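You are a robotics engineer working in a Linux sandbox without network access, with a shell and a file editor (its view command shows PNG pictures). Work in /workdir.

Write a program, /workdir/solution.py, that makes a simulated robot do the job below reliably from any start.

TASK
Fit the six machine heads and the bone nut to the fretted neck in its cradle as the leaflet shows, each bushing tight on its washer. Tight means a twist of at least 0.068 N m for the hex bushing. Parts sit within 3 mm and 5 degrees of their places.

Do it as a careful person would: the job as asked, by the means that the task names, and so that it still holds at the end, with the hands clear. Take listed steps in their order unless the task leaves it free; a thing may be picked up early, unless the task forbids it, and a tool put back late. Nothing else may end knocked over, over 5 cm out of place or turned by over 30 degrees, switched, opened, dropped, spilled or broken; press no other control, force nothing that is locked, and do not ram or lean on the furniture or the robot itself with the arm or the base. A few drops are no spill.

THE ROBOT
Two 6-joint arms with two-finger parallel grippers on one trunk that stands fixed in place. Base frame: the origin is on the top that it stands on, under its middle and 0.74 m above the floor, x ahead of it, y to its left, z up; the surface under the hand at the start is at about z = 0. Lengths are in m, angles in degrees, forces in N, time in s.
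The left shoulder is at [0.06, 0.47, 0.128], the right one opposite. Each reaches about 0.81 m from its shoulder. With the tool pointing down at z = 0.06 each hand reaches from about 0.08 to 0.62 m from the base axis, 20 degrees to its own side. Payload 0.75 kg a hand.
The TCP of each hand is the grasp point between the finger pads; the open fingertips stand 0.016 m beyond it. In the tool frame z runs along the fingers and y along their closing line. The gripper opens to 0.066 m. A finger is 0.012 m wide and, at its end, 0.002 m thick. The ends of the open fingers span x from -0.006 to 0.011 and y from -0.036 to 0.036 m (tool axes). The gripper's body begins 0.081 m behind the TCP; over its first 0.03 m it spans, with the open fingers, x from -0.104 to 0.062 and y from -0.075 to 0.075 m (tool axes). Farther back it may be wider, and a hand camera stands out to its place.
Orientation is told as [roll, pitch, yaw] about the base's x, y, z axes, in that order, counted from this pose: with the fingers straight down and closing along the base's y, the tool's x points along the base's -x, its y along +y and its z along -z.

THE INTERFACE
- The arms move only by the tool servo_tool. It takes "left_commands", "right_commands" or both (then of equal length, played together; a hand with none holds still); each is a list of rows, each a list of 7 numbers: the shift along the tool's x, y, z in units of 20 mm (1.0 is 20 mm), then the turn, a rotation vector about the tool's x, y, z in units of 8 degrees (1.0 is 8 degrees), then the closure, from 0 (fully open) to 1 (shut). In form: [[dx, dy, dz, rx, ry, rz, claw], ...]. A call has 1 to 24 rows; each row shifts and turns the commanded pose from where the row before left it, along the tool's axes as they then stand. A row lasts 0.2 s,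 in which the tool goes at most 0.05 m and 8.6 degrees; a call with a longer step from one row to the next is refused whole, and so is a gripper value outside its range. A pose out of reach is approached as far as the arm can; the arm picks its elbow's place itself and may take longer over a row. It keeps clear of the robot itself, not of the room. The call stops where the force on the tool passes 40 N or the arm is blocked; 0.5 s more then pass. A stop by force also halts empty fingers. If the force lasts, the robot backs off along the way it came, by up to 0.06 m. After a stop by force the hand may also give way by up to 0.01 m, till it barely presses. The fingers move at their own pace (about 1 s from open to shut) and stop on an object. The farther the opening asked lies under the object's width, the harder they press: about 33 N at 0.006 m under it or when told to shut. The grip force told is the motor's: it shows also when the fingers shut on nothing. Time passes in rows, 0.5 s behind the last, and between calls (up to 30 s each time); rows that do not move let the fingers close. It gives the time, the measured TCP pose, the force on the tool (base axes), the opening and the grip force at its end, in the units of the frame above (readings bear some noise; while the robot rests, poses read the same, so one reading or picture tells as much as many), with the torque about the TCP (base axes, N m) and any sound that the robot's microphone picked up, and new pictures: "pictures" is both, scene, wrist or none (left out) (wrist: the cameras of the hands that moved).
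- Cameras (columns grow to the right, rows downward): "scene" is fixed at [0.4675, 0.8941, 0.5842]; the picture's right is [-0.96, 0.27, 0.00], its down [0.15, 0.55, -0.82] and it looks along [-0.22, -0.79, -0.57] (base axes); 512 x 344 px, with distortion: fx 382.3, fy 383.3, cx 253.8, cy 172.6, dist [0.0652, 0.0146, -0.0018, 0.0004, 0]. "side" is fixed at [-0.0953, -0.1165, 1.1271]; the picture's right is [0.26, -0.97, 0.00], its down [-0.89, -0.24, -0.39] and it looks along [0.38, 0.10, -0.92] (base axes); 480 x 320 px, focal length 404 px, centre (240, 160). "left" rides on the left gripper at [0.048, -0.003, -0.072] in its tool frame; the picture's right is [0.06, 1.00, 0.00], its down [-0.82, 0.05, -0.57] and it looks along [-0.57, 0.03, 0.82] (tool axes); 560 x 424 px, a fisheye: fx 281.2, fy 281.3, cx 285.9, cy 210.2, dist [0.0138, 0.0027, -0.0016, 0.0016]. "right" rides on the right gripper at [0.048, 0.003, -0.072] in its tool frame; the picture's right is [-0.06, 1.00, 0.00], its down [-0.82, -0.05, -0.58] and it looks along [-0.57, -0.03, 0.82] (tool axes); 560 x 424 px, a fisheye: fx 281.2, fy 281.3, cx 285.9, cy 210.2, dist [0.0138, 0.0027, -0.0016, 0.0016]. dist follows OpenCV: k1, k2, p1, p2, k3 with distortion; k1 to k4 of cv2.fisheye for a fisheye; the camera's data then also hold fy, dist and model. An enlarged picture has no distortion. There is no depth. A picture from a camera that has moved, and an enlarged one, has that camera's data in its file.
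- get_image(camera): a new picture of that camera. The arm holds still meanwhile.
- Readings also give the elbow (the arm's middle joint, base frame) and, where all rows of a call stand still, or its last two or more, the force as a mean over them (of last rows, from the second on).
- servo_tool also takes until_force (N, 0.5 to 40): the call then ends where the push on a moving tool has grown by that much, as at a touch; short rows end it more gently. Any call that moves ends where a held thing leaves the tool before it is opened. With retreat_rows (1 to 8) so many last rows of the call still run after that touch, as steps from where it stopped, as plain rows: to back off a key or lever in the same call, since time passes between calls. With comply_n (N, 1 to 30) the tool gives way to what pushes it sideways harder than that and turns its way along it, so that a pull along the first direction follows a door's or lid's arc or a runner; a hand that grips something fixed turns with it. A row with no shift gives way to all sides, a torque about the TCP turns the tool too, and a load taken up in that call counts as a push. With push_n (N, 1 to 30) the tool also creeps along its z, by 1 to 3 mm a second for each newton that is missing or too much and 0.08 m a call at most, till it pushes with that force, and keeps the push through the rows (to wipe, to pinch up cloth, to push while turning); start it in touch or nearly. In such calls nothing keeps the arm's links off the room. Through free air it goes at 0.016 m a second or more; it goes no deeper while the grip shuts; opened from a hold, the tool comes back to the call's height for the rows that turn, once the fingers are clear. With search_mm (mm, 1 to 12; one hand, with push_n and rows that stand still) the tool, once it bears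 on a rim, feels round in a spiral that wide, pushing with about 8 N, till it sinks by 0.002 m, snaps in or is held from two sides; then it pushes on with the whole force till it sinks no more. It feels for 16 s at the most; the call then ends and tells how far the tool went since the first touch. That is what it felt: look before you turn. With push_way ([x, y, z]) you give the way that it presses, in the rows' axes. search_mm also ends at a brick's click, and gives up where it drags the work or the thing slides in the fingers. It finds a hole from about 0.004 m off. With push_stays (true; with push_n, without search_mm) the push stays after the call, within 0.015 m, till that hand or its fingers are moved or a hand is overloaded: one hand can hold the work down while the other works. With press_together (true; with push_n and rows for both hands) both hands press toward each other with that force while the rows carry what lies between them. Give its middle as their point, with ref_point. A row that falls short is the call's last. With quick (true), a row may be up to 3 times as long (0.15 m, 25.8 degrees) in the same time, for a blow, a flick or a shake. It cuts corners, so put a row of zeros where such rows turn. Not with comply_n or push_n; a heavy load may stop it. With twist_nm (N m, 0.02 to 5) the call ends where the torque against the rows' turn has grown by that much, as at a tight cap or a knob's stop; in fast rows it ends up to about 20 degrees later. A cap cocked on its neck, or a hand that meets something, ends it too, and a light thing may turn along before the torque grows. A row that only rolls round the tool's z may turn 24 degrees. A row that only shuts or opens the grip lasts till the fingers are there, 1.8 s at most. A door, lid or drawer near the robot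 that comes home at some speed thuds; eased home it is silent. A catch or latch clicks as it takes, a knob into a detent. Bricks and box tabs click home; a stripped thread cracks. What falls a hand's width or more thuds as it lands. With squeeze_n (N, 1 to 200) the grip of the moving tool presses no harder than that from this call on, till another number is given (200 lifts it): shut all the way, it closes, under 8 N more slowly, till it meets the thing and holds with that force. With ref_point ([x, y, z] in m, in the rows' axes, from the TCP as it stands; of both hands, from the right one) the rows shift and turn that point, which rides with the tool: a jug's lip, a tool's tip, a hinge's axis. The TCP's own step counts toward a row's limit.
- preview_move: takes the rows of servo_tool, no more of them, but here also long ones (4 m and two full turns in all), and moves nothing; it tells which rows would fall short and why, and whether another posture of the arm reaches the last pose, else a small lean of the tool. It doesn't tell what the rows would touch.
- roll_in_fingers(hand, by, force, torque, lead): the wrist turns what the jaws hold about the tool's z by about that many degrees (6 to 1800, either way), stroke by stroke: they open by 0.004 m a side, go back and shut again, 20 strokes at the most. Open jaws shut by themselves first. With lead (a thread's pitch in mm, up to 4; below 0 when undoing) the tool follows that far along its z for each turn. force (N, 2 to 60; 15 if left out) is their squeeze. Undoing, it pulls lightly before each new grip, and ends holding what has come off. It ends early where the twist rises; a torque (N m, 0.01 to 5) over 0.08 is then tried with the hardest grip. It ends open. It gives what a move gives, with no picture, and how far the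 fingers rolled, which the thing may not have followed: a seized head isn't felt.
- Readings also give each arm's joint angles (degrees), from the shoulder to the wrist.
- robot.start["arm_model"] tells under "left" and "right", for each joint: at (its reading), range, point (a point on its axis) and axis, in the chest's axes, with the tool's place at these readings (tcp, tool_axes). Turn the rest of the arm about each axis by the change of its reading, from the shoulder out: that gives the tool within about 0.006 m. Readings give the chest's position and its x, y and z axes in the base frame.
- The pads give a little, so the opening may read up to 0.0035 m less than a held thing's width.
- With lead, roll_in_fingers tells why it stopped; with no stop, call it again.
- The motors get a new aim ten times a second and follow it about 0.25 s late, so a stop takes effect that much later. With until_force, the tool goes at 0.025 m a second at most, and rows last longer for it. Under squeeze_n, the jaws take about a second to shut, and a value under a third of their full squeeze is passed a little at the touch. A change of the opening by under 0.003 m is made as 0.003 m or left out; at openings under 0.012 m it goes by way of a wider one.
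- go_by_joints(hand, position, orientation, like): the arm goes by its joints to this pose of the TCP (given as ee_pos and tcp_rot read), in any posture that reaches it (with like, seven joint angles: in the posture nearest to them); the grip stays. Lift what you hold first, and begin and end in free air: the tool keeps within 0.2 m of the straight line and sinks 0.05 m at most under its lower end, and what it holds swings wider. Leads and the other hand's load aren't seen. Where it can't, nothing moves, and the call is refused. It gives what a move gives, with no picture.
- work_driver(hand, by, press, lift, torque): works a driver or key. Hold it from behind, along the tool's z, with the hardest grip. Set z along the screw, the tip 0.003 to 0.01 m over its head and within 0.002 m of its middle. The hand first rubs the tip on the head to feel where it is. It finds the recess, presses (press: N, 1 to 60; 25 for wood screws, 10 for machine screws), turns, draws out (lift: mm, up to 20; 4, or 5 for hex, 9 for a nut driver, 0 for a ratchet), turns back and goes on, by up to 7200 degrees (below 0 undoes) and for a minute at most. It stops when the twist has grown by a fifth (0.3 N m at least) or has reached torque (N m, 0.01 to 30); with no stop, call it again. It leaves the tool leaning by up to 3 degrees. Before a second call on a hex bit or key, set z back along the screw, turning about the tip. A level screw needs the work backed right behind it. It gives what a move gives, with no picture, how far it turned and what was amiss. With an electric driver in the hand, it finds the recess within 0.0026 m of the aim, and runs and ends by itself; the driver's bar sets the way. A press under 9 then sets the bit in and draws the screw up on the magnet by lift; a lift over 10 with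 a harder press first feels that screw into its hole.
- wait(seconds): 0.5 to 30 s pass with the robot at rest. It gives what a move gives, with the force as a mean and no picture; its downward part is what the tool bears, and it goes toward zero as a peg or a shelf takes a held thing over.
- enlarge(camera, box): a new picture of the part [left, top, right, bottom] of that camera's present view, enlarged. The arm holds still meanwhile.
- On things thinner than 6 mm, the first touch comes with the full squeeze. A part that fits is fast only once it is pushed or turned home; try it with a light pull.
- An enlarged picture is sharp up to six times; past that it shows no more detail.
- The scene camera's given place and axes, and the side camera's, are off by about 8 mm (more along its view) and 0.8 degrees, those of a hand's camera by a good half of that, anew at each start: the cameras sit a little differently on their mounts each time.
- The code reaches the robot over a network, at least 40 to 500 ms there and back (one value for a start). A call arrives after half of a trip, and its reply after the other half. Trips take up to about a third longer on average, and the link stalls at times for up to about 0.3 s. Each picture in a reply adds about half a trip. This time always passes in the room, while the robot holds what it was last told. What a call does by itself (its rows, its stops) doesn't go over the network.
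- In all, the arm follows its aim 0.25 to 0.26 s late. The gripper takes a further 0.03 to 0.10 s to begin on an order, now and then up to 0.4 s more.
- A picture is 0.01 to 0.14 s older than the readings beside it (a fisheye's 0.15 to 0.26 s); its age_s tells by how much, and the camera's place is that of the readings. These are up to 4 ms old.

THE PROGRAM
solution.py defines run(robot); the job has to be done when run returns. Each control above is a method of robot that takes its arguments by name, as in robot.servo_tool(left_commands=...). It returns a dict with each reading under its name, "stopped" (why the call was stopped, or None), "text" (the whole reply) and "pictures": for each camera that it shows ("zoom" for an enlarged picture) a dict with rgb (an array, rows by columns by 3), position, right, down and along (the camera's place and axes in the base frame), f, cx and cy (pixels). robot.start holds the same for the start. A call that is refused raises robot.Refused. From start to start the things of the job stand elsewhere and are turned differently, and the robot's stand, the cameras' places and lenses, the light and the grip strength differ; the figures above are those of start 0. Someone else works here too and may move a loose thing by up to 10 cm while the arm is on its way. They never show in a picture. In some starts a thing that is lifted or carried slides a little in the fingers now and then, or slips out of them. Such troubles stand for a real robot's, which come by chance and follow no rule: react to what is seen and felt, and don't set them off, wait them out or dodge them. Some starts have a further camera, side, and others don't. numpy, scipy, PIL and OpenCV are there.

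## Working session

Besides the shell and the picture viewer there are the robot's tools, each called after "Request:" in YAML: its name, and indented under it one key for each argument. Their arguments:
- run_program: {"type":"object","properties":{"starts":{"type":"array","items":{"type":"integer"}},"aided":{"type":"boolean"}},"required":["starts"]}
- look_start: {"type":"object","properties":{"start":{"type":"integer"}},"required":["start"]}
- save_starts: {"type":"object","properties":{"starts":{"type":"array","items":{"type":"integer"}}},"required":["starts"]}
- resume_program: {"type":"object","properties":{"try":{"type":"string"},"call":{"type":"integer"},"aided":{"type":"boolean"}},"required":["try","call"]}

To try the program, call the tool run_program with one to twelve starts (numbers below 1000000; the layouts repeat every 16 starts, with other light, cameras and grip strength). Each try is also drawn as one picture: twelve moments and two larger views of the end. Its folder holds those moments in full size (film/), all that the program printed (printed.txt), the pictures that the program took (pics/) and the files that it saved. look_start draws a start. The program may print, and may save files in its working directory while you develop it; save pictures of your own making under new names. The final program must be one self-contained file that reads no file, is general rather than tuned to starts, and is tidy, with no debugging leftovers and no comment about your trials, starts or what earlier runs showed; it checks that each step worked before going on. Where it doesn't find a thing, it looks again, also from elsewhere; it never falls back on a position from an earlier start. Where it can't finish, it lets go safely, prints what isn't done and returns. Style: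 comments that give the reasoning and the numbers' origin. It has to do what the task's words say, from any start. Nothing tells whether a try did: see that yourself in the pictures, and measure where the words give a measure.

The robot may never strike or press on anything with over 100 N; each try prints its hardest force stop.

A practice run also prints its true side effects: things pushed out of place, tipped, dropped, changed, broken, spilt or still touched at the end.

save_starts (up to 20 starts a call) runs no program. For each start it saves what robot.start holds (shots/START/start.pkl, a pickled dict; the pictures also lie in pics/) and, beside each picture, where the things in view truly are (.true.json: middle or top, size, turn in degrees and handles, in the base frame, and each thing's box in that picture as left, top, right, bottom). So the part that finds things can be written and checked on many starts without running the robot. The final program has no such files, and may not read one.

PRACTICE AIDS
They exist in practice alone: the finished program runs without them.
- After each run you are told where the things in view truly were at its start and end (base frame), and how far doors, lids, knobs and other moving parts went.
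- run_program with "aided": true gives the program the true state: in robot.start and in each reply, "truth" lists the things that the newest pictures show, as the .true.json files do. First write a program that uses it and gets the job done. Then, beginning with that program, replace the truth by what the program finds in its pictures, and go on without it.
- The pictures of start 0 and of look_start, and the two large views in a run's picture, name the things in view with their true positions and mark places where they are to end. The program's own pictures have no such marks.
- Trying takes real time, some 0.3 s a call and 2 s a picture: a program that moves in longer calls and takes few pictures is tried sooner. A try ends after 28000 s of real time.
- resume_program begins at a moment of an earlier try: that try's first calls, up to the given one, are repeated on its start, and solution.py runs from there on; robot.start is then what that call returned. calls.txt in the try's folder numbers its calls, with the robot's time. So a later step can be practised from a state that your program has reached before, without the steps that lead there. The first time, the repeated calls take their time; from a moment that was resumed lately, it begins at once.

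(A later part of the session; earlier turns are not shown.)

```bash
cd /workdir && cat dev/j_job.py
```

```text
# ---------------------------------------------------------------- the job

POCKET_DEPTH = 5.0
NECK_SEAT = pose(Z * (11 - POCKET_DEPTH))  # the headstock lies on the 11 mm housings
POST_TOP = 29.0  # over the neck's back, as are the following heights
WASHER_TOP = HEADSTOCK_TOP + 1.5
POST_RINGS = [circle(radius, height) for radius, height in ((3, 16), (3, 21.9), (2.25, 24), (3, 26), (3, 27.6), (2, POST_TOP))]
POST_TOPS = sum((Shape().stack(POST_RINGS, drawn=[5]).moved(pose(post)) for post in POSTS), Shape())
KNOB = Shape().stack(POST_RINGS[2:], drawn=[2, 3])  # the end of a post, which shows above a bushing
HEADSTOCK_MIDDLE = (0, -10, HEADSTOCK_TOP)
STANDING, HANGING = (3, 3, 3, 0.7, 0.7, 0.7), (3, 3, 5, 0.7, 0.7, 0.7)  # how far the guess of a large thing's pose may be off
SCREWING = np.array([2.0, 0, TIP])  # near the wrist's axis, yet so far onto the pads that they span a flat of the hex


def is_tight(twists):
    """The torque reads with a spread of 0.03 N m, so the mean of three readings has to reach twice the 0.068 N m asked."""
    return len(twists) >= 3 and np.mean(twists[-3:]) > 0.14


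class Job(Hands):
    def survey(self):
        self.bench = Bench()
        self.calibrate()
        self.bench.find_wall(*self.find_large(["neck", "strip", "leaflet"], 5))
        self.bench.parts += [Part(WASHER, self.bench.frames["strip"] @ pose(peg)) for peg in PEGS]
        self.find_parts([HEAD, BUSHING, NUT])

    def loose(self, kind):
        """A part of this kind that is still to be fitted."""
        if self.held:
            return self.held
        if self.bench.lacks(kind) and not (self.sought and self.bench.loose(kind)):
            if kind is WASHER:
                self.find_washers()
            if self.bench.lacks(kind):
                self.find_parts([kind], self.last_seen)
            self.sought = True
        if not self.bench.loose(kind):
            raise Mishap("a %s is not in sight" % kind.name)
        return self.bench.loose(kind)[0]

    def see_large(self, arm, name, spot=(0, 0, 0), radius=70, slack=STANDING, shape=None, without=(), others=()):
        frame = self.bench.frames[name]
        found = self.see(arm, shape or Bench.SHAPES[name], frame, slack, apply(frame, spot), radius, [name, *without], others=others)
        if found.share < 0.65:
            raise Mishap("the %s is not where it was" % name)
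        return found.frame

    def see_nest(self, arm, spot=None):
        return self.see_large(arm, "nest")

    def see_strip(self, arm, spot):
        return self.see_large(arm, "strip", spot, 60, shape=Bench.SHAPES["strip"] + PEG_TOPS)

    def see_neck(self, arm, spot, shape=Bench.SHAPES["neck"] + POST_TOPS, slack=STANDING):
        """The pose of the neck on the heads, whose posts stand within 0.3 mm of the middle of its holes."""
        return self.see_large(arm, "neck", spot, 60, slack, shape, [part for part in self.bench.parts if part.kind is HEAD])

    def put(self, part, work, seats, foot, depth, wide, enough, across=(0, 0, 0)):
        """Lowers a part into the seat on the work that suits the arms best, and gives the arm and that seat.

        The part's foot meets a rim depth mm before it is home; it has to come within wide mm of its line, and enough mm
        past the rim. The hand lands up to 1 mm off by chance, so a part that stays on the rim is lifted and tried again.
        A slot is too narrow for that: a pressing hand drifts outward, so it lands short and is drawn across the slot.
        """
        frame, see_work = self.bench.frames[work], {"nest": self.see_nest, "neck": self.see_neck, "strip": self.see_strip}[work]
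        goal = self.bring(part, [frame @ seat for seat in seats])
        arm, seat, outward = self.holder, inverse(frame) @ goal, frame[:3, :3] @ across
        outward *= np.sign(outward @ (goal[:3, 3] - arm.shoulder))
        for _ in range(5):
            self.travel(arm, arm.over(goal @ self.hold, apply(inverse(self.hold), foot), depth + 16))
            goal = see_work(arm, seat[:3, 3]) @ seat
            if not self.see_held(arm) and part.kind is not WASHER:  # a washer's thin edges are easily lost among the posts
                raise Mishap("the %s does not show in the fingers" % part.kind.name)
            if not np.isfinite(self.fitness([shifted(goal, Z * 1.5)])[0]):
                raise Mishap("a %s has shifted in the fingers" % part.kind.name)
            tool, point = shifted(goal, -0.9 * outward) @ self.hold, apply(inverse(self.hold), foot)
            if gap(arm.tool, tool)[1] > 12:
                continue  # the arm's errors change with its posture, so after a large turn it has to look again
            self.descend(arm, arm.over(tool, point, depth), point, wide, 1.3, 2.7)
            sunk = self.sink(arm, point, apply(tool, point), depth)
            if sunk <= enough and outward.any():
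                self.check(arm, arm.push(6, 4 * outward))
                sunk = depth - (apply(arm.tool, point) - apply(tool, point))[2]
                note("drawn", sunk, apply(arm.tool, point) - apply(goal, foot), arm.force)
            if sunk > enough:
                self.see_held(arm)  # the hand also sinks where the rim tips the part over in the fingers
                off, miss = inverse(goal) @ part.frame, apply(part.frame, foot) - apply(goal, foot)
                note("sunk", sunk, miss, np.degrees(np.arccos(off[2, 2])))
                if off[2, 2] > np.cos(np.radians(10)) and np.linalg.norm(miss[:2]) < 2.5 and miss[2] < depth - enough + 1:
                    self.release(arm)
                    return arm, seat
            self.rise(arm, 22 + max(sunk, 0))
        raise Mishap("a %s does not go into its place" % part.kind.name)

    def press(self, spot, force, drag=(0, 0, 0)):
        """Presses on a spot of the neck with shut fingers."""
        planner = self.planner()
        tools = [self.bench.frames["neck"] @ pose(spot, tool_axes(yaw, lean)) @ pose(-FINGERTIPS)
                 for yaw in (0, 90, 180, 270) for lean in (0, 15, 30)]
        arm, tool = min(itertools.product(self.arms, tools), key=lambda way: planner.cost(way[0], shifted(way[1], Z * 5), 0) + way[1][2, 2])
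        self.travel(arm, arm.over(tool, FINGERTIPS, HOVER), 30)
        tool = self.see_neck(arm, spot, Bench.SHAPES["neck"], HANGING) @ inverse(self.bench.frames["neck"]) @ tool
        arm.set_opening(0)
        self.descend(arm, shifted(tool, Z * 3), FINGERTIPS, 0.7, 1.2)
        self.check(arm, arm.push(force, drag))
        note("pressed", apply(arm.tool, FINGERTIPS) - apply(tool, FINGERTIPS), arm.force)
        self.rise(arm)

    def fit_head(self, post):
        part, seat = self.loose(HEAD), pose(post - Z * POCKET_DEPTH, turn(Z, 0 if post[0] > 0 else 180))
        arm, _ = self.put(part, "nest", [seat], (0, 0, 0), POCKET_DEPTH, 0.4, 2.5)
        goal = self.see_nest(arm) @ seat
        seen = self.see_part(arm, part, (2, 2, 2, 5, 5, 5), 4)
        off = inverse(goal) @ part.frame
        note("SEATED head", off[:3, 3], np.degrees(turn_vector(off[:3, :3])))
        # From above, a head's height reads up to 3 mm too great; on the rim it would be 5 mm more.
        if not seen or np.linalg.norm(off[:2, 3]) > 2.5 or off[2, 3] > 4.2 or gap(off, pose())[1] > 7:
            raise Mishap("a machine head does not sit in its pocket")
        part.frame, part.fitted = self.bench.frames["nest"] @ seat, True

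    def take_neck(self):
        """The right hand takes the neck by its middle, while the left camera looks at the headstock and the nest."""
        frames, watcher, arm = self.bench.frames, self.left, self.right
        planner, goal, before = self.planner("neck"), frames["nest"] @ NECK_SEAT, frames["neck"]
        grip = NECK.grips[np.argmin(np.minimum(planner.costs(NECK, before), 50)[1] + planner.costs(NECK, goal)[1])]
        self.travel(watcher, watcher.viewpoint(apply(goal, [0, 0, 30]), 230, -75, 15, 15), OPEN)
        self.travel(arm, shifted(before @ grip.hold, Z * 40), grip.gape + 4, alone=False)
        try:
            frames["neck"] = self.see_large(watcher, "neck", HEADSTOCK_MIDDLE, 95, others=[goal, shifted(before, -Z * before[2, 3])])
        except Mishap:
            self.find_large(["neck"], 3, before[:3, 3])
            raise
        if gap(before, frames["neck"])[0] > 10 or gap(before, frames["neck"])[1] > 3:
            raise Mishap("the neck has been moved")
        if np.linalg.norm((before - goal)[:2, 3]) > 70:  # else it covers the nest
            frames["nest"] = self.see_nest(watcher)
        self.close_on(arm, Part(NECK, self.see_large(arm, "neck", grip.spot, 50, (3, 3, 3, 0.5, 0.5, 1))), grip)

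    def watch_neck(self):
        """Sets the hold on the neck from the left camera, and tells how far its holes are off the posts, its angle and its height."""
        frames = self.bench.frames
        frames["neck"] = self.held.frame
        frames["neck"] = self.held.frame = self.see_large(self.left, "neck", HEADSTOCK_MIDDLE, 95, (6, 6, 10, 2, 2, 2), others=self.swung(Y, (3, 6, 10)))
        self.hold = inverse(frames["neck"]) @ self.right.tool
        off = inverse(frames["nest"] @ NECK_SEAT) @ frames["neck"]
        note("neck off", off[:3, 3], np.degrees(turn_vector(off[:3, :3])), self.right.force)
        return np.linalg.norm((apply(off, POSTS) - POSTS)[:, :2], axis=1).max(), gap(off, pose())[1], off[2, 3]

    def lower_neck(self):
        """The posts are 2 mm thinner than the holes all round, and their tips 1 mm more."""
        arm, start, goal = self.right, self.held.frame, self.bench.frames["nest"] @ NECK_SEAT

        def move(frame, height, wide=np.inf):
            self.check(arm, arm.follow([shifted(frame, Z * height) @ self.hold], step=12))
            seen = self.watch_neck()
            if seen[0] > wide:
                self.check(arm, arm.settle(inverse(self.hold)[:3, 3], apply(goal, Z * height), 0.6, 3, tries=3))
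                seen = self.watch_neck()
            return seen

        for frame, height in ((start, 25), (start, (goal - start)[2, 3] + 50), (goal, 50), (goal, 42)):
            move(frame, height)
        for tries in range(8):
            miss, angle, _ = move(goal, 35 + 3 * (tries % 2), 1.3)
            if miss < 1.3 + 0.1 * tries and angle < 1 + 0.1 * tries:
                break
        else:
            raise Mishap("the neck's holes do not come over the posts")
        for height in (28, 20, 13, 7, 1, -2, -5):
            if move(goal, height, 1.1 if height > 5 else np.inf)[2] < 1.5:
                break
        self.release(arm)

    def seat_neck(self):
        """The holes are only 0.3 mm wider than the heads' collars, so the neck may hang on them till it is pressed and drawn home."""
        frames, drag = self.bench.frames, np.zeros(3)
        for force in (10, 12, 14, 16):
            self.press((0, 20, HEADSTOCK_TOP), force, drag)
            lying, frames["neck"] = frames["neck"], frames["nest"] @ NECK_SEAT
            arm = self.look_across(apply(frames["neck"], Z * HEADSTOCK_TOP), (-60, -90, -30))
            neck = self.see_large(arm, "neck", Z * HEADSTOCK_TOP, 65, HANGING, others=[lying])
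            off = inverse(self.see_neck(arm, Z * HEADSTOCK_TOP, POST_TOPS, HANGING)) @ neck
            note("SEATED neck", off[:3, 3], np.degrees(turn_vector(off[:3, :3])), "from nest", (inverse(frames["neck"]) @ neck)[:3, 3])
            if off[2, 3] < 1.7:
                return
            drag, frames["neck"] = -frames["neck"][:3, :2] @ unit(off[:2, 3]) * 4, neck
        raise Mishap("the neck does not lie on the heads")

    def fit_neck(self):
        if not self.held:
            self.take_neck()
        self.lower_neck()
        self.seat_neck()

    def see_on_post(self, arm, part, post, heights, play):
        """Sets the pose of a part that sits on a post at about one of the heights over the neck's back, and gives the picture."""
        for yaws in ((), (-60, -30), (-120, -90)):
            if yaws:
                arm = self.look_across(apply(self.bench.frames["neck"], post + Z * HEADSTOCK_TOP), yaws)
            neck = self.see_neck(arm, post + Z * HEADSTOCK_TOP)
            view = arm.look(apply(neck, post + Z * (np.mean(heights) + 1)), 14)
            screens = arm.screens() + POST_TOPS.moved(neck).solids + [neck_solids()[0].moved(neck)] * (part.kind is BUSHING)
            found = max((fit([view], part.kind.shape, neck @ pose(post + Z * height, turn(Z, yaw)), (play, play, 1, 2, 2, 15), [screens])
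                         for height in heights for yaw in ((0, 20, 40) if part.kind is BUSHING else (0,))), key=lambda one: one.share)
            off = inverse(neck) @ found.frame
            note("ON POST", part.kind.name, found.share, off[:3, 3] - post, np.degrees(turn_vector(off[:3, :3])), view=view, items=[(part.kind.shape, found.frame)], screens=screens)
            if found.share > 0.66:
                part.frame = found.frame
                return view, neck
        self.lose(part)
        raise Mishap("a %s does not show on its post" % part.kind.name)

    def gauge_bushing(self, arm, part, post):
        """Sets the pose of a bushing on its post, and gives the height of its hex over the washer.

        Its size in the picture tells that only to 2 mm; where the line of sight to it meets the post tells it to 0.3 mm.
        """
        view, neck = self.see_on_post(arm, part, post, np.arange(WASHER_TOP, 29, 2), 0.3)
        knob = fit([view], KNOB, neck @ pose(post), (2, 2, 0.3, 0.3, 0.3, 0.3), hunt=2, reach=1).frame
        eye, top = apply(inverse(knob), [view.frame[:3, 3], apply(part.frame, Z * 4.5)])
        sight = top - eye
        place = eye - sight * (eye[:2] @ sight[:2]) / (sight[:2] @ sight[:2]) - Z * 4.5
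        part.frame = pose(apply(knob, place), part.frame[:3, :3])
        note("GAUGE", place)
        return place[2] - WASHER_TOP

    def put_over_post(self, part, post, height, foot, step):
        """Threads a part onto a post, down to a height at which the fingers still clear the headstock, and lets it slide on."""
        seats = [pose(post + Z * height, turn(Z, yaw)) for yaw in range(0, 360, step)]
        return self.put(part, "neck", seats, np.array([0, 0, foot]), POST_TOP - height - foot, 0.4, 4.0)[0]

    def put_on_peg(self, part):
        """Puts an overturned washer on a bare peg, unless it is on one."""
        strip = self.bench.frames["strip"]
        pegs = sorted(PEGS, key=lambda peg: np.linalg.norm(apply(strip, peg) - self.left.shoulder))
        taken = [[other for other in self.bench.parts if np.linalg.norm((other.frame[:3, 3] - apply(strip, peg))[:2]) < 12] for peg in pegs]
        if self.held or [part] not in taken or part.frame[2, 3] < 14:
            bare = [peg for peg, parts in zip(pegs, taken) if parts in ([], [part])]
            seats = [pose(peg, turn(Z, yaw)) @ UPSIDE_DOWN for peg in bare[:2] for yaw in range(0, 360, 45)]
            part.frame = strip @ self.put(part, "strip", seats, (0, 0, 1.5), PEG_TOP, 0.6, 1.0)[1]

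    def turn_over(self, part):
        """Takes an overturned washer aslant, for which only a peg leaves room.

        The hand then leans the other way, till the washer is 19 degrees past the upright, and lets it tip onto the table.
        """
        arm = self.left
        if not (self.held and self.grip in ASLANT):
            self.put_on_peg(part)
            planner = self.planner(part)
            costs = [planner.cost(arm, part.frame @ grip.hold, grip.gape) + grip.cost for grip in ASLANT]
            if not np.isfinite(min(costs)):
                raise Mishap("there is no room to turn a washer over")
            self.take(arm, part, ASLANT[np.argmin(costs)])
        planner, lean = self.planner(), 109 - np.degrees(np.arccos(self.grip.hold[2, 2]))
        points = np.vstack([hand_points(self.grip.gape), apply(inverse(self.hold), WASHER.hull)])
        tools = [pose(place, tool_axes(yaw, lean)) @ pose(-FINGERTIPS) for place in planner.free_places()[:2] for yaw in range(0, 360, 15)]
        tools = [shifted(tool, Z * (1 - apply(tool, points)[:, 2].min())) for tool in tools]
        costs = [planner.cost(arm, tool, self.grip.gape, lean=70) for tool in tools]
        if not np.isfinite(min(costs)):
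            raise Mishap("there is no room to turn a washer over")
        self.travel(arm, arm.over(tools[np.argmin(costs)], FINGERTIPS, HOVER))
        self.descend(arm, tools[np.argmin(costs)], FINGERTIPS, 2, 0.8)
        note("TURNED", np.degrees(np.arccos(part.frame[2, 2])), apply(part.frame, WASHER.hull)[:, 2].min(), part.frame[:3, 3])
        self.release(arm)
        self.lose(part)

    def upright_washer(self):
        """A loose washer with its chamfers up; one that has fallen may lie upside down."""
        for _ in range(5):
            part = self.loose(WASHER)
            if (self.origin if self.held else part.frame)[2, 2] > 0:
                return part
            self.turn_over(part)
        raise Mishap("a washer keeps falling upside down")

    def fit_washer(self, post):
        part = self.upright_washer()
        self.see_on_post(self.put_over_post(part, post, HEADSTOCK_TOP + 4.5, 0, 30), part, post, [HEADSTOCK_TOP], 1.0)
        part.fitted = True

    def run_down(self, arm, part, height):
        """Screws a bushing on in strokes of the wrist, and tells whether it came tight."""
        seat, flats = part.frame[:3, 3] - Z * height, heading(part.frame[:3, 0])
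        for stroke in range(int(height * 360 / 300) + 3):  # the pitch is 1 mm, and a stroke 300 degrees
            back = wrap(heading(arm.tool[:3, 0]) - flats, 60)
            self.check(arm, arm.roll(back - 60 * np.floor((arm.joints[5] + back - LOWEST[5]) / 60)))
            tips = seat + Z * max(1.6, height - 0.7)
            if stroke:
                self.check(arm, arm.settle(SCREWING, tips, 0.8, 0.6, tries=5))
            else:
                self.descend(arm, shifted(arm.tool, tips - apply(arm.tool, SCREWING)), SCREWING, 0.8, 0.6)
            arm.set_opening(0)
            self.check(arm, arm.ease_down())
            before, twists, at = arm.joints[5], [], apply(arm.tool, SCREWING) - tips
            stop = arm.roll(HIGHEST[5] - before, twist_nm=0.06)
            note("stroke", arm.joints[5] - before, arm.opening, arm.twist(), arm.force, at, apply(arm.tool, SCREWING) - tips)
            while stop and "torque" in stop and len(twists) < 14 and arm.joints[5] < HIGHEST[5] and not is_tight(twists):
                self.check(arm, arm.roll(3))
                twists.append(arm.twist())
            if twists: note("  twists", np.array(twists), arm.opening)
            height, flats, gripped = height - (arm.joints[5] - before) / 360, heading(arm.tool[:3, 0]), 8 < arm.opening < 10.2
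            arm.set_opening(22)
            if is_tight(twists) or not gripped:
                break
        self.rise(arm, 14)
        return gripped and is_tight(twists)

    def fit_bushing(self, post):
        part, arm, tight, neck = self.loose(BUSHING), self.left, False, self.bench.frames["neck"]
        if self.held or np.linalg.norm((part.frame[:3, 3] - apply(neck, post))[:2]) > 5:
            self.put_over_post(part, post, 27, -8.45, 15)
        axes = neck[:3, :3] @ tool_axes(heading(apply(neck, post) - arm.shoulder))
        hover = pose(apply(neck, post + Z * (POST_TOP + TIP + 9)), axes)
        for _ in range(5):
            self.travel(arm, hover, 22, [part])
            height = self.gauge_bushing(arm, part, post)
            if tight and height < 0.7:
                part.fitted = True
                return
            if gap(arm.tool, hover)[0] > 20:
                self.travel(arm, hover, 22, [part])
            tight = self.run_down(arm, part, height)
        raise Mishap("a bushing does not come tight")

    def fit_nut(self):
        part = self.loose(NUT)
        _, seat = self.put(part, "neck", [pose(SLOT, turn(Z, yaw)) for yaw in (0, 180)], (0, 0, 0), FRETBOARD_TOP - SLOT[2], 0.5, 1.5, Y)
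        self.press(SLOT + Z * 10, 10)
        arm = self.look_across(apply(self.bench.frames["neck"], SLOT), (-90, -70, -50))
        part.frame = goal = self.see_neck(arm, SLOT) @ seat
        seen = self.see_part(arm, part, (2, 0.3, 2, 2, 3, 1), 4, [shifted(goal, Z * 4)])  # the slot leaves it 0.3 mm of play
        off = inverse(goal) @ part.frame
        note("SEATED nut", off[:3, 3], np.degrees(turn_vector(off[:3, :3])))
        if not seen or gap(off, pose())[0] > 2.5 or gap(off, pose())[1] > 4.5:
            raise Mishap("the nut does not sit in its slot")
        part.fitted = True

    def steps(self):
        """The leaflet's steps in its order, each with a name."""
        def six(name, step):
            return [("%s %d" % (name, k + 1), functools.partial(step, post)) for k, post in enumerate(POSTS)]
        return [("finding the parts", self.survey), *six("machine head", self.fit_head), ("neck", self.fit_neck),
                *six("washer", self.fit_washer), *six("bushing", self.fit_bushing), ("nut", self.fit_nut)]

    def attempt(self, step):
        """Does a step, trying again after a mishap; a part that has failed twice in the same grip is taken anew."""
        in_hand = 0
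        for _ in range(10):
            try:
                if in_hand > 1 and self.held.kind is not NECK:
                    self.put_aside()
                    in_hand = 0
                return step()
            except Mishap as mishap:
                note("MISHAP", mishap)
                reason = mishap
                self.recover()
                in_hand = in_hand + 1 if self.held else 0
        raise Failed(reason)

    def leave(self):
        """Puts down what is held, and takes the hands clear of the work."""
        if self.held:
            self.put_aside()
        for arm in self.arms:
            self.travel(arm, PARKED[arm.side], OPEN, alone=False)

    def let_go(self):
        """Where a held part cannot be taken to a bare place, it is lowered till it meets what lies under it."""
        if self.held:
            arm, height = self.holder, apply(self.held.frame, self.held.kind.hull)[:, 2].min()
            arm.follow([shifted(arm.tool, -Z * height)], step=10, until_force=10)
            arm.set_opening(self.grip.gape)
            arm.follow([shifted(arm.tool, Z * HOVER)])
```

```bash
cd /workdir && cat dev/i_hands.py dev/h_plan.py
```

```text
# ---------------------------------------------------------------- looking, taking and putting

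# Where the left hand stands to see the table, as x, y, yaw and lean; the later ones look behind what hid something.
LOOKOUTS = [(400, 120, 0, -5), (180, 60, -30, -10), (230, 330, -20, -10), (400, 400, 0, -10), (540, 380, 0, -5),
            (440, 160, -70, 0), (520, 250, -20, 5), (300, 520, 20, -10), (250, 150, -90, -10), (330, 250, 30, -10), (500, 520, 0, 0),
            (170, 260, -110, -10), (290, 420, 145, 0)]
# The looks at the nest that tell an arm's errors: distance, yaw from the way that the arm points, lean, angle off the fingers.
NEST_LOOKS = [(200, 0, 0, 15), (200, 0, 25, 30), (200, -70, 0, 15), (200, -90, 25, 30), (330, 0, 0, 50), (200, 55, 25, 30),
              (200, 120, 0, 15), (200, 0, -30, 28)]


class Hands:
    def __init__(self, robot):
        self.robot, self.bench = robot, Bench()
        self.left, self.right = self.arms = [Arm(robot, side) for side in ("left", "right")]
        self.left.other, self.right.other = self.right, self.left
        self.held = self.holder = self.origin = None  # the part in a hand, that hand's arm, and where the part lay
        self.grip = self.hold = None  # how it was taken, and the tool's pose in its frame
        self.last_seen, self.sought = None, True  # where a part was last lost from sight, and whether it was sought since
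        self.rounds = 0  # of the lookouts

    def planner(self, *without):
        return Planner(self.bench, self.arms, (self.held, *without))

    def travel(self, arm, goal, opening=None, without=(), alone=True):
        """Takes a hand, with what it holds, over everything to a pose; the other arm first gets out of the way."""
        if alone and gap(arm.other.tool, PARKED[arm.other.side])[0] > 30:
            self.travel(arm.other, PARKED[arm.other.side], alone=False)
        points = hand_points(round(max(arm.opening, opening or 0)))
        if self.holder is arm:
            points = np.vstack([points, apply(inverse(self.hold), self.held.kind.hull)])
        way = self.planner(*without).way(arm, goal, points)
        if opening is not None:
            arm.claw = 1 - min(opening, OPEN) / OPEN
        self.check(arm, arm.follow(way, rest=1))

    def holds(self, arm):
        """Whether a part is between the fingers; those that miss a washer shut on its peg, of 11 mm at most."""
        return arm.opening > (11.5 if self.held.kind is WASHER else 1.5)

    def check(self, arm, stop=None):
        if self.holder is arm:
            self.held.frame = arm.tool @ inverse(self.hold)
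            if not self.holds(arm):
                raise Mishap("the %s slipped from the fingers" % self.held.kind.name)
        if stop:
            raise Mishap("a move was stopped: %s" % stop)

    def free_looks(self, arm, tools):
        relief = self.planner().wide
        return [tool for tool in tools if arm.reaches(tool) and relief.room(apply(tool, hand_points(OPEN))) > 30]

    def look_from(self, tools):
        """Takes the left hand to the first of these poses that is free."""
        tools = self.free_looks(self.left, tools)
        if not tools:
            raise Mishap("the left hand finds no place to look from")
        self.travel(self.left, tools[0], OPEN)
        return self.left

    def look_across(self, point, yaws):
        """Takes the left camera to where it sees a point from 45 degrees above, toward one of the headings."""
        return self.look_from([self.left.viewpoint(point, 170, yaw, 25, 20) for yaw in yaws])

    def lookouts(self, near=None):
        """Takes the left hand from lookout to lookout, and gives all pictures so far with what screens them."""
        views, screens, arm = [], [], self.left
        swing = (0, 25, -25)[self.rounds % 3]  # each round sees things a little differently, past the fingers
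        tools = [pose((x, y, 230), tool_axes(yaw + swing, lean)) for x, y, yaw, lean in LOOKOUTS]
        if near is not None:
            close = [arm.viewpoint(near * [1, 1, 0], 270, heading(near - arm.shoulder) + yaw + swing, 5, 25) for yaw in (0, 75, -75)]
            tools = close + sorted(tools, key=lambda tool: np.linalg.norm(tool[:2, 3] - near[:2]))
        for tool in self.free_looks(arm, tools):
            self.travel(arm, tool, OPEN)
            views.append(arm.look())
            screens.append(arm.screens())
            note("lookout", view=views[-1])
            yield views, screens
        self.rounds += 1

    def find_large(self, names, least, near=None):
        for views, screens in self.lookouts(near):
            if len(views) >= least and self.bench.find_large(views, screens, names):
                return views, screens
        raise Failed("not in sight: " + " or ".join(names))

    def find_parts(self, kinds, near=None):
        for views, _ in self.lookouts(near):
            self.bench.find_parts(self.left, views[-1], kinds, near)
            if not any(map(self.bench.lacks, kinds)):
                return

    def find_washers(self):
        """Finds the strip anew, and looks which of its pegs carry a washer."""
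        bench, arm, before = self.bench, self.left, self.bench.frames["strip"]
        bench.parts = [part for part in bench.parts if part.kind is not WASHER or part.fitted]
        self.find_large(["strip"], 3, before[:3, 3])
        if gap(before, bench.frames["strip"])[1] > 90:  # without its washers it looks much the same both ways round
            bench.frames["strip"] = bench.frames["strip"] @ pose(rotation=turn(Z, 180))
        middle = bench.frames["strip"][:3, 3]
        # Seen that far ahead of the fingers, no peg hides behind them.
        self.look_from([arm.viewpoint(middle, 240, heading(middle - arm.shoulder) + yaw, lean, 45) for yaw in (0, 40, -40) for lean in (-15, 0, -30)])
        frames = [bench.frames["strip"] @ pose(peg) for peg in PEGS + PINS]
        fits = [self.see(arm, WASHER.shape, frame, RESTING, frame[:3, 3], 14, hunt=4, others=[frame @ UPSIDE_DOWN]) for frame in frames]
        fits = sorted(fits, key=lambda found: -found.support)[:bench.lacks(WASHER)]
        bench.parts += [Part(WASHER, found.frame) for found in fits if found.share > 0.76 and found.count > 30]

    def calibrate(self):
        for arm in self.arms:
            find_eye(arm)
        # Till the arm's errors are known its pictures disagree, so each is searched by itself.
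        if not any(self.bench.find_large(views[-1:], screens[-1:], ["nest"]) for views, screens in self.lookouts()):
            raise Failed("the nest is not in sight")
        sightings, frames, shape = [], self.bench.frames, Bench.SHAPES["nest"]
        for arm in self.arms:
            for distance, yaw, lean, off in NEST_LOOKS:
                middle = frames["nest"][:3, 3]
                bearing = heading(middle - arm.shoulder)
                tool = arm.viewpoint(middle, distance, bearing + yaw, lean, off)
                # A look that is out of reach is swung about the nest, toward the shoulder.
                swung = [pose(middle, turn(turn(Z, bearing) @ Y, -angle)) @ pose(-middle) @ tool for angle in (0, 10, 20, 30)]
                for tool in self.free_looks(arm, swung)[:1]:
                    self.travel(arm, tool)
                    view, screens = arm.look(middle, 80), [arm.screens()]
                    found = fit([view], shape, frames["nest"], (10, 10, 10, 4, 4, 4), screens, hunt=30, reach=4)
                    found = fit([view], shape, found.frame, (10, 10, 10, 3, 3, 3), screens)
                    note("nest", arm.side, found.share, found.frame[:3, 3] - middle, gap(found.frame, frames["nest"])[1], view=view, items=[(shape, found.frame)])
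                    if found.share > 0.72:
                        sightings.append((arm, arm.joints, inverse(view.frame) @ found.frame))
                        frames["nest"] = find_offsets(self.arms, sightings)
            note("offsets", arm.offsets)
            if sum(sighting[0] is arm for sighting in sightings) < 3:
                raise Failed("the %s camera does not show the nest" % arm.side)

    def see(self, arm, shape, guess, slack, point, radius, without=(), hunt=8.0, others=()):
        """Fits a shape to an enlarged picture of the ball about a point; the fingers and other things screen it."""
        view, screens = arm.look(point, radius), arm.screens() + self.bench.screens(point, radius, without)
        found = best_fit(view, shape, guess, slack, screens, hunt, others)
        note("see", found.share, found.count, "moved", apply(found.frame, apply(inverse(guess), point)) - point, np.degrees(turn_vector(found.frame[:3, :3] @ guess[:3, :3].T)), view=view, items=[(shape, found.frame)], screens=screens)
        return found

    def see_part(self, arm, part, slack, hunt, others=()):
        """Sets a part's pose from a close look, and tells whether it was seen about where it was thought to be."""
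        middle = part.kind.hull.min(0) / 2 + part.kind.hull.max(0) / 2
        radius = np.linalg.norm(part.kind.hull - middle, axis=1).max() + hunt / 2 + 1
        found = self.see(arm, part.kind.shape, part.frame, slack, apply(part.frame, middle), radius, [part], hunt, others)
        if found.share > 0.68:
            part.frame = found.frame
        return found.share > 0.68

    def swung(self, axis, angles):
        """The poses of the held part, had it swung either way about an axis of the tool through the pads."""
        spot = apply(inverse(self.hold), self.grip.spot)
        return [self.holder.tool @ pose(spot, turn(axis, sign * angle)) @ pose(-spot) @ inverse(self.hold)
                for angle in angles for sign in (-1, 1)]

    def see_held(self, arm):
        """Sets how the part lies in the fingers, and tells whether it showed; it may have slid, swung or rolled there."""
        others = self.swung(Y, (15, 35, 60)) + self.swung(Z, (25, 45)) + [self.held.frame @ pose(rotation=turn(Z, 30))]
        seen = self.see_part(arm, self.held, (2, 2, 2, 6, 6, 6), 5, others)
        self.hold = inverse(self.held.frame) @ arm.tool
        note("in hand", seen, (self.hold @ inverse(self.grip.hold))[:3, 3], np.degrees(turn_vector(self.grip.hold[:3, :3].T @ self.hold[:3, :3])))
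        return seen

    def descend(self, arm, tool, point, wide=0.6, high=0.6, over=0.0):
        """Lowers the hand to a pose, with a point of it (in the tool's frame) that close to its place, or over mm short of it.

        The last mm are gone in steps that each mend the side error, so that the shoulder need not turn back.
        """
        goal = apply(tool, point)
        start = min(7.0, (apply(arm.tool, point) - goal)[2] - 3)
        self.check(arm, arm.follow([between(arm.tool, arm.over(tool, point, start), part) for part in (0.4, 0.8, 1)], step=12))
        trail = []
        for height in np.arange(start - 2.5, over + 0.5, -2.5):
            trail.append(apply(arm.tool, point) - goal)
            self.check(arm, arm.settle(point, goal + Z * height, wide, 1.0, tries=1))
        trail.append(apply(arm.tool, point) - goal)
        self.check(arm, arm.settle(point, goal, wide, high, over))
        note("descend", *[t.round(1) for t in trail], "->", apply(arm.tool, point) - goal, gap(arm.tool, tool)[1])

    def sink(self, arm, point, goal, depth):
        """Lowers a point of the hand past a rim to its goal depth mm under that, and tells how far under the rim it got.

        Till it is past the rim only the shoulder moves, which keeps the aim best.
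        """
        lead, height, trail = 0.0, (apply(arm.tool, point) - goal)[2], []
        for _ in range(14):
            if height < 0.8 or lead > STALL:
                break
            step, before = min(3.0, height + 0.5), height
            self.check(arm, arm.nudge(arm.steer(point, goal + Z * (height - step), np.inf if height > depth - 1.5 else 1.0)[0]))
            height = (apply(arm.tool, point) - goal)[2]
            lead = max(0.0, lead + step - before + height) * (height < depth + 1.2 or before - height < 0.7)
            trail.append(np.r_[apply(arm.tool, point) - goal, lead].round(1))
        note("sink", depth, *trail)
        return depth - height

    def rise(self, arm, height=HOVER):
        self.check(arm, arm.follow([shifted(arm.tool, Z * height * part) for part in (0.15, 0.4, 0.7, 1)]))

    def close_on(self, arm, part, grip):
        point = apply(inverse(grip.hold), grip.spot)
        self.descend(arm, part.frame @ grip.hold, point)
        if np.linalg.norm(apply(arm.tool, point) - apply(part.frame, grip.spot)) > 4:
            raise Mishap("the fingers do not get to the %s" % part.kind.name)
        for claw in (arm.claw, 1.0) if grip.bite < 0 else ():  # the fingertips come down on what it lies on, and shut along that
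            arm.claw = claw
            self.check(arm, arm.push(4))
        self.held, self.holder, self.origin, self.grip, self.hold = part, arm, part.frame, grip, inverse(part.frame) @ arm.tool
        self.hold = self.hold @ pose(Y * apply(inverse(self.hold), grip.spot)[1])  # the closing fingers centre it
        arm.set_opening(0)
        note("gripped", arm.opening, arm.reply[arm.side + "_gripper_force"])
        if not self.holds(arm):
            self.release(arm)
            raise Mishap("the fingers missed the %s" % part.kind.name)

    def take(self, arm, part, grip):
        part.setbacks.append((arm, grip))  # so that another grip is preferred if this ends in a mishap
        self.travel(arm, arm.over(part.frame @ grip.hold, apply(inverse(grip.hold), grip.spot), HOVER), grip.gape, [part])
        before = part.frame
        if not self.see_part(arm, part, RESTING, 8):
            self.lose(part)
            raise Mishap("a %s is no longer where it was" % part.kind.name)
        if gap(before, part.frame)[0] > 7 or gap(before, part.frame)[1] > 12:
            part.setbacks.clear()
            raise Mishap("a %s has been moved" % part.kind.name)
        self.close_on(arm, part, grip)
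        part.setbacks.pop()
        self.rise(arm)
        self.see_held(arm)

    def release(self, arm):
        self.held = self.holder = None
        arm.set_opening(self.grip.gape)
        self.rise(arm)

    def lose(self, part):
        self.bench.parts = [other for other in self.bench.parts if other is not part]
        self.last_seen, self.sought = part.frame[:3, 3], False

    def set_down(self, stop):
        """Puts the held part down in a resting pose; if it has swung in the fingers, it tips back by itself."""
        arm, part, tool = self.holder, self.held, stop @ self.grip.hold
        lowest = min(apply(tool @ inverse(self.hold), part.kind.hull)[:, 2].min(), apply(tool, hand_points(0))[:, 2].min())
        tool = shifted(tool, Z * (apply(stop, part.kind.hull)[:, 2].min() + 0.5 - lowest))
        point = apply(inverse(self.hold), self.grip.spot)
        self.travel(arm, arm.over(tool, point, HOVER))
        self.descend(arm, tool, point, 2, 0.8)
        self.release(arm)
        part.frame = shifted(stop, (part.frame[:3, 3] - stop[:3, 3]) * [1, 1, 0])

    def put_aside(self):
        """Frees the hand: a small part goes to a bare place on the table, the neck back to where it lay."""
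        self.held.setbacks.append((self.holder, self.grip))
        self.set_down(self.origin if self.held.kind is NECK else self.planner().rest(self.holder, self.held.kind, self.grip))

    def recover(self):
        """After a mishap: gets the hands off the work, and forgets the place of a part that has fallen."""
        for arm in self.arms:
            if arm.tool[2, 3] < 110:
                arm.follow([shifted(arm.tool, Z * height) for height in (4, 10, 18, 25)])
        if self.held and not self.holds(self.holder):
            note("LOST", self.held.kind.name, self.held.frame[:3, 3], view=self.holder.look())
            self.lose(self.held)
            self.held = self.holder = None

    def fitness(self, goals):
        """The cost of putting the held part on each goal as it now lies in the fingers; the last 2 mm it may slide."""
        spot, planner = apply(inverse(self.hold), self.grip.spot), self.planner()
        sound = self.grip in self.held.kind.fitting and abs(spot[0] - PAD) < 4.5 and spot[2] < TIP + 0.7
        return [planner.cost(self.holder, shifted(goal @ self.hold, Z * 2), self.grip.gape, 10) if sound else np.inf for goal in goals]

    def bring(self, part, goals):
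        """Takes a part in a grip that suits one of the goals, if need be after putting it down elsewhere."""
        for _ in range(5):
            stop = None
            if not self.held:
                move = self.planner(part).move(part, goals)
                if move is None:
                    self.bench.parts.sort(key=lambda other: other is part)  # it may come free when the others are gone
                    break
                arm, grip, stop = move
                self.take(arm, part, grip)
            costs = self.fitness(goals)
            if min(costs) < (np.inf if stop is None else 3):
                return goals[np.argmin(costs)]
            self.put_aside() if stop is None else self.set_down(stop)
        raise Mishap("no grip on a %s suits its place" % part.kind.name)


# ---------------------------------------------------------------- choosing grips and ways

HOVER = 25.0  # the hand stops this far over its goal to look
DROP = 4.0  # a part may be let go this far over the table
DETOUR = 2.5  # the cost of putting a part down to take it anew; a pose at the end of a joint's range costs 2
PARKED = {"left": pose((330, 470, 230), tool_axes(0)), "right": pose((330, -470, 230), tool_axes(0))}


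class Planner:
    """Rates poses of the hands among the things of the bench, leaving out those that are being handled."""

    def __init__(self, bench, arms, without=()):
        self.arms = arms
        solids = ROBOT_SOLIDS + bench.solids(without)
        self.tight, self.wide = Relief(solids, 2.0), Relief(solids, 7.0)

    def cost(self, arm, tool, opening, hover=HOVER, lean=56.5):
        """0 for an easy pose, more near the joints' ends and near things, infinite for one that cannot be had."""
        if tool[2, 2] > -np.cos(np.radians(lean)) or abs(tool[2, 1]) > 0.36:  # the hand may lean by 21 degrees toward a finger
            return np.inf
        joints = arm.joints_for(tool)
        spare = np.minimum(joints - LOWEST, HIGHEST - joints)
        points = apply(tool, hand_points(round(opening)))
        if spare.min() < 0 or self.tight.room(points) < 0.8 or not arm.reaches(shifted(tool, Z * hover)):
            return np.inf
        strain = 2 * np.sum(np.maximum(1 - spare / [10, 10, 30, 50, 25, 25], 0))
        return strain + (self.wide.room(points) < 0.8) + 4 * abs(tool[2, 1]) + 0.5 * (arm.side == "right")

    def costs(self, kind, frame, wanted=None):
        """The cost of each arm with each grip on a part in this pose; where wanted is given, only of those finite in it."""
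        costs = np.zeros((2, len(kind.grips))) if wanted is None else np.where(np.isfinite(wanted), 0, np.inf)
        for arm, k in np.argwhere(costs == 0):
            costs[arm, k] = self.cost(self.arms[arm], frame @ kind.grips[k].hold, kind.grips[k].gape) + kind.grips[k].cost / 2
        return costs

    def free_places(self):
        """Bare places with room to put a part down and take it anew: the roomiest for either arm, and one between them."""
        room = cv2.distanceTransform((self.tight.heights == 0).astype(np.uint8), cv2.DIST_L2, 3) * CELL
        places = []
        for middle in ((330, 330), (250, 200), (170, -100)):
            score = np.minimum(room, 75) - 0.2 * np.linalg.norm(GRID - middle, axis=2)
            places.append(on_table(GRID[np.unravel_index(np.argmax(score), score.shape)], 0))
        return places

    def stops(self, kind):
        return [pose(place, turn(Z, yaw)) @ rest for place in self.free_places() for rest in kind.rests for yaw in range(0, 360, 30)]

    def rest(self, arm, kind, grip):
        """A pose on the table in which the arm can let go of a part."""
        cost, stop = min(((self.cost(arm, shifted(stop @ grip.hold, Z * DROP), grip.gape), stop) for stop in self.stops(kind)), key=lambda pair: pair[0])
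        if not np.isfinite(cost):
            raise Failed("there is no place to put a %s down" % kind.name)
        return stop

    def move(self, part, goals):
        """The arm and the grip for a part's next move, and a free place on its way unless it can go straight to a goal; or None."""
        kind, here = part.kind, self.costs(part.kind, part.grounded())
        for arm, tried in part.setbacks:
            here[self.arms.index(arm)] += [DETOUR * (gap(grip.hold, tried.hold)[1] < 25) for grip in kind.grips]
        unfit = np.array([[0 if grip in kind.fitting else np.inf for grip in kind.grips]] * 2)
        totals, stops = [here + np.min([self.costs(kind, goal, here + unfit) for goal in goals], axis=0)], [None]
        if totals[0].min() > 4:
            stops += self.stops(kind)
            down = np.array([self.costs(kind, shifted(stop, Z * DROP)) for stop in stops[1:]])
            up = np.array([self.costs(kind, stop, wanted) for stop, wanted in zip(stops[1:], down)])
            onward = np.min([self.costs(kind, goal, unfit) for goal in goals], axis=0)  # for a part in each arm and grip
            for _ in range(3):  # a part that has fallen over may need that many stops
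                by_stop = down + DETOUR + (up + onward).min((1, 2), keepdims=True)
                onward = np.minimum(onward, by_stop.min(0))
            totals += list(here + by_stop)
        if not np.isfinite(np.min(totals)):
            return None
        stop, arm, grip = np.unravel_index(np.argmin(totals), np.shape(totals))
        note("plan", kind.name, part.frame[:3, 3], "cost", np.min(totals), "via" if stop else "direct", self.arms[arm].side, "grip", grip)
        return self.arms[arm], kind.grips[grip], stops[stop]

    def way(self, arm, goal, points):
        """Poses that take the hand, given by its points, up, across over all things, and down to the goal."""
        def raised(tool, level):
            return arm.drawn_in(shifted(tool, Z * max(0, level - apply(tool, points)[:, 2].min())))

        def free(tools, relief):
            joints = [arm.angles(tool) for tool in tools]
            path = np.vstack([np.linspace(a, b, 2 + int(np.abs(a - b).max() / 1.5)) for a, b in zip(joints, joints[1:])])
            return all(relief.room(apply(arm.forward(q), points)) > 10 for q in path)

        if gap(arm.tool, goal)[0] < 60 and free([arm.tool, goal], self.wide):
            return [goal]
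        middle = arm.shoulder * [1, 0.5, 0] + [270, 0, 0]
        for relief, level in itertools.product((self.wide, self.tight), (55, 75, 95, 130, 180)):
            first, last = raised(arm.tool, level), raised(shifted(goal, Z * 10), level)
            via = pose(middle + Z * (level + 60), tool_axes(0))
            # Beside the mast the hand has to step out toward the open table before it can turn.
            out, back = (arm.drawn_in(shifted(end, 50 * (unit(end[:3, 3]) + unit(middle - end[:3, 3])) * [1, 1, 0])) for end in (first, last))
            for detour in ([], [via], [out, back], [out, via, back]):
                if free([first, *detour, last], relief):
                    return [first, first, *detour, last, goal]  # a row's pause keeps the lagging arm from cutting the corner
        if free([out, via, back], self.tight):  # an end may lie just within the margin of something tall
            return [first, first, out, via, back, last, goal]
        raise Mishap("there is no free way for the %s hand" % arm.side)
```

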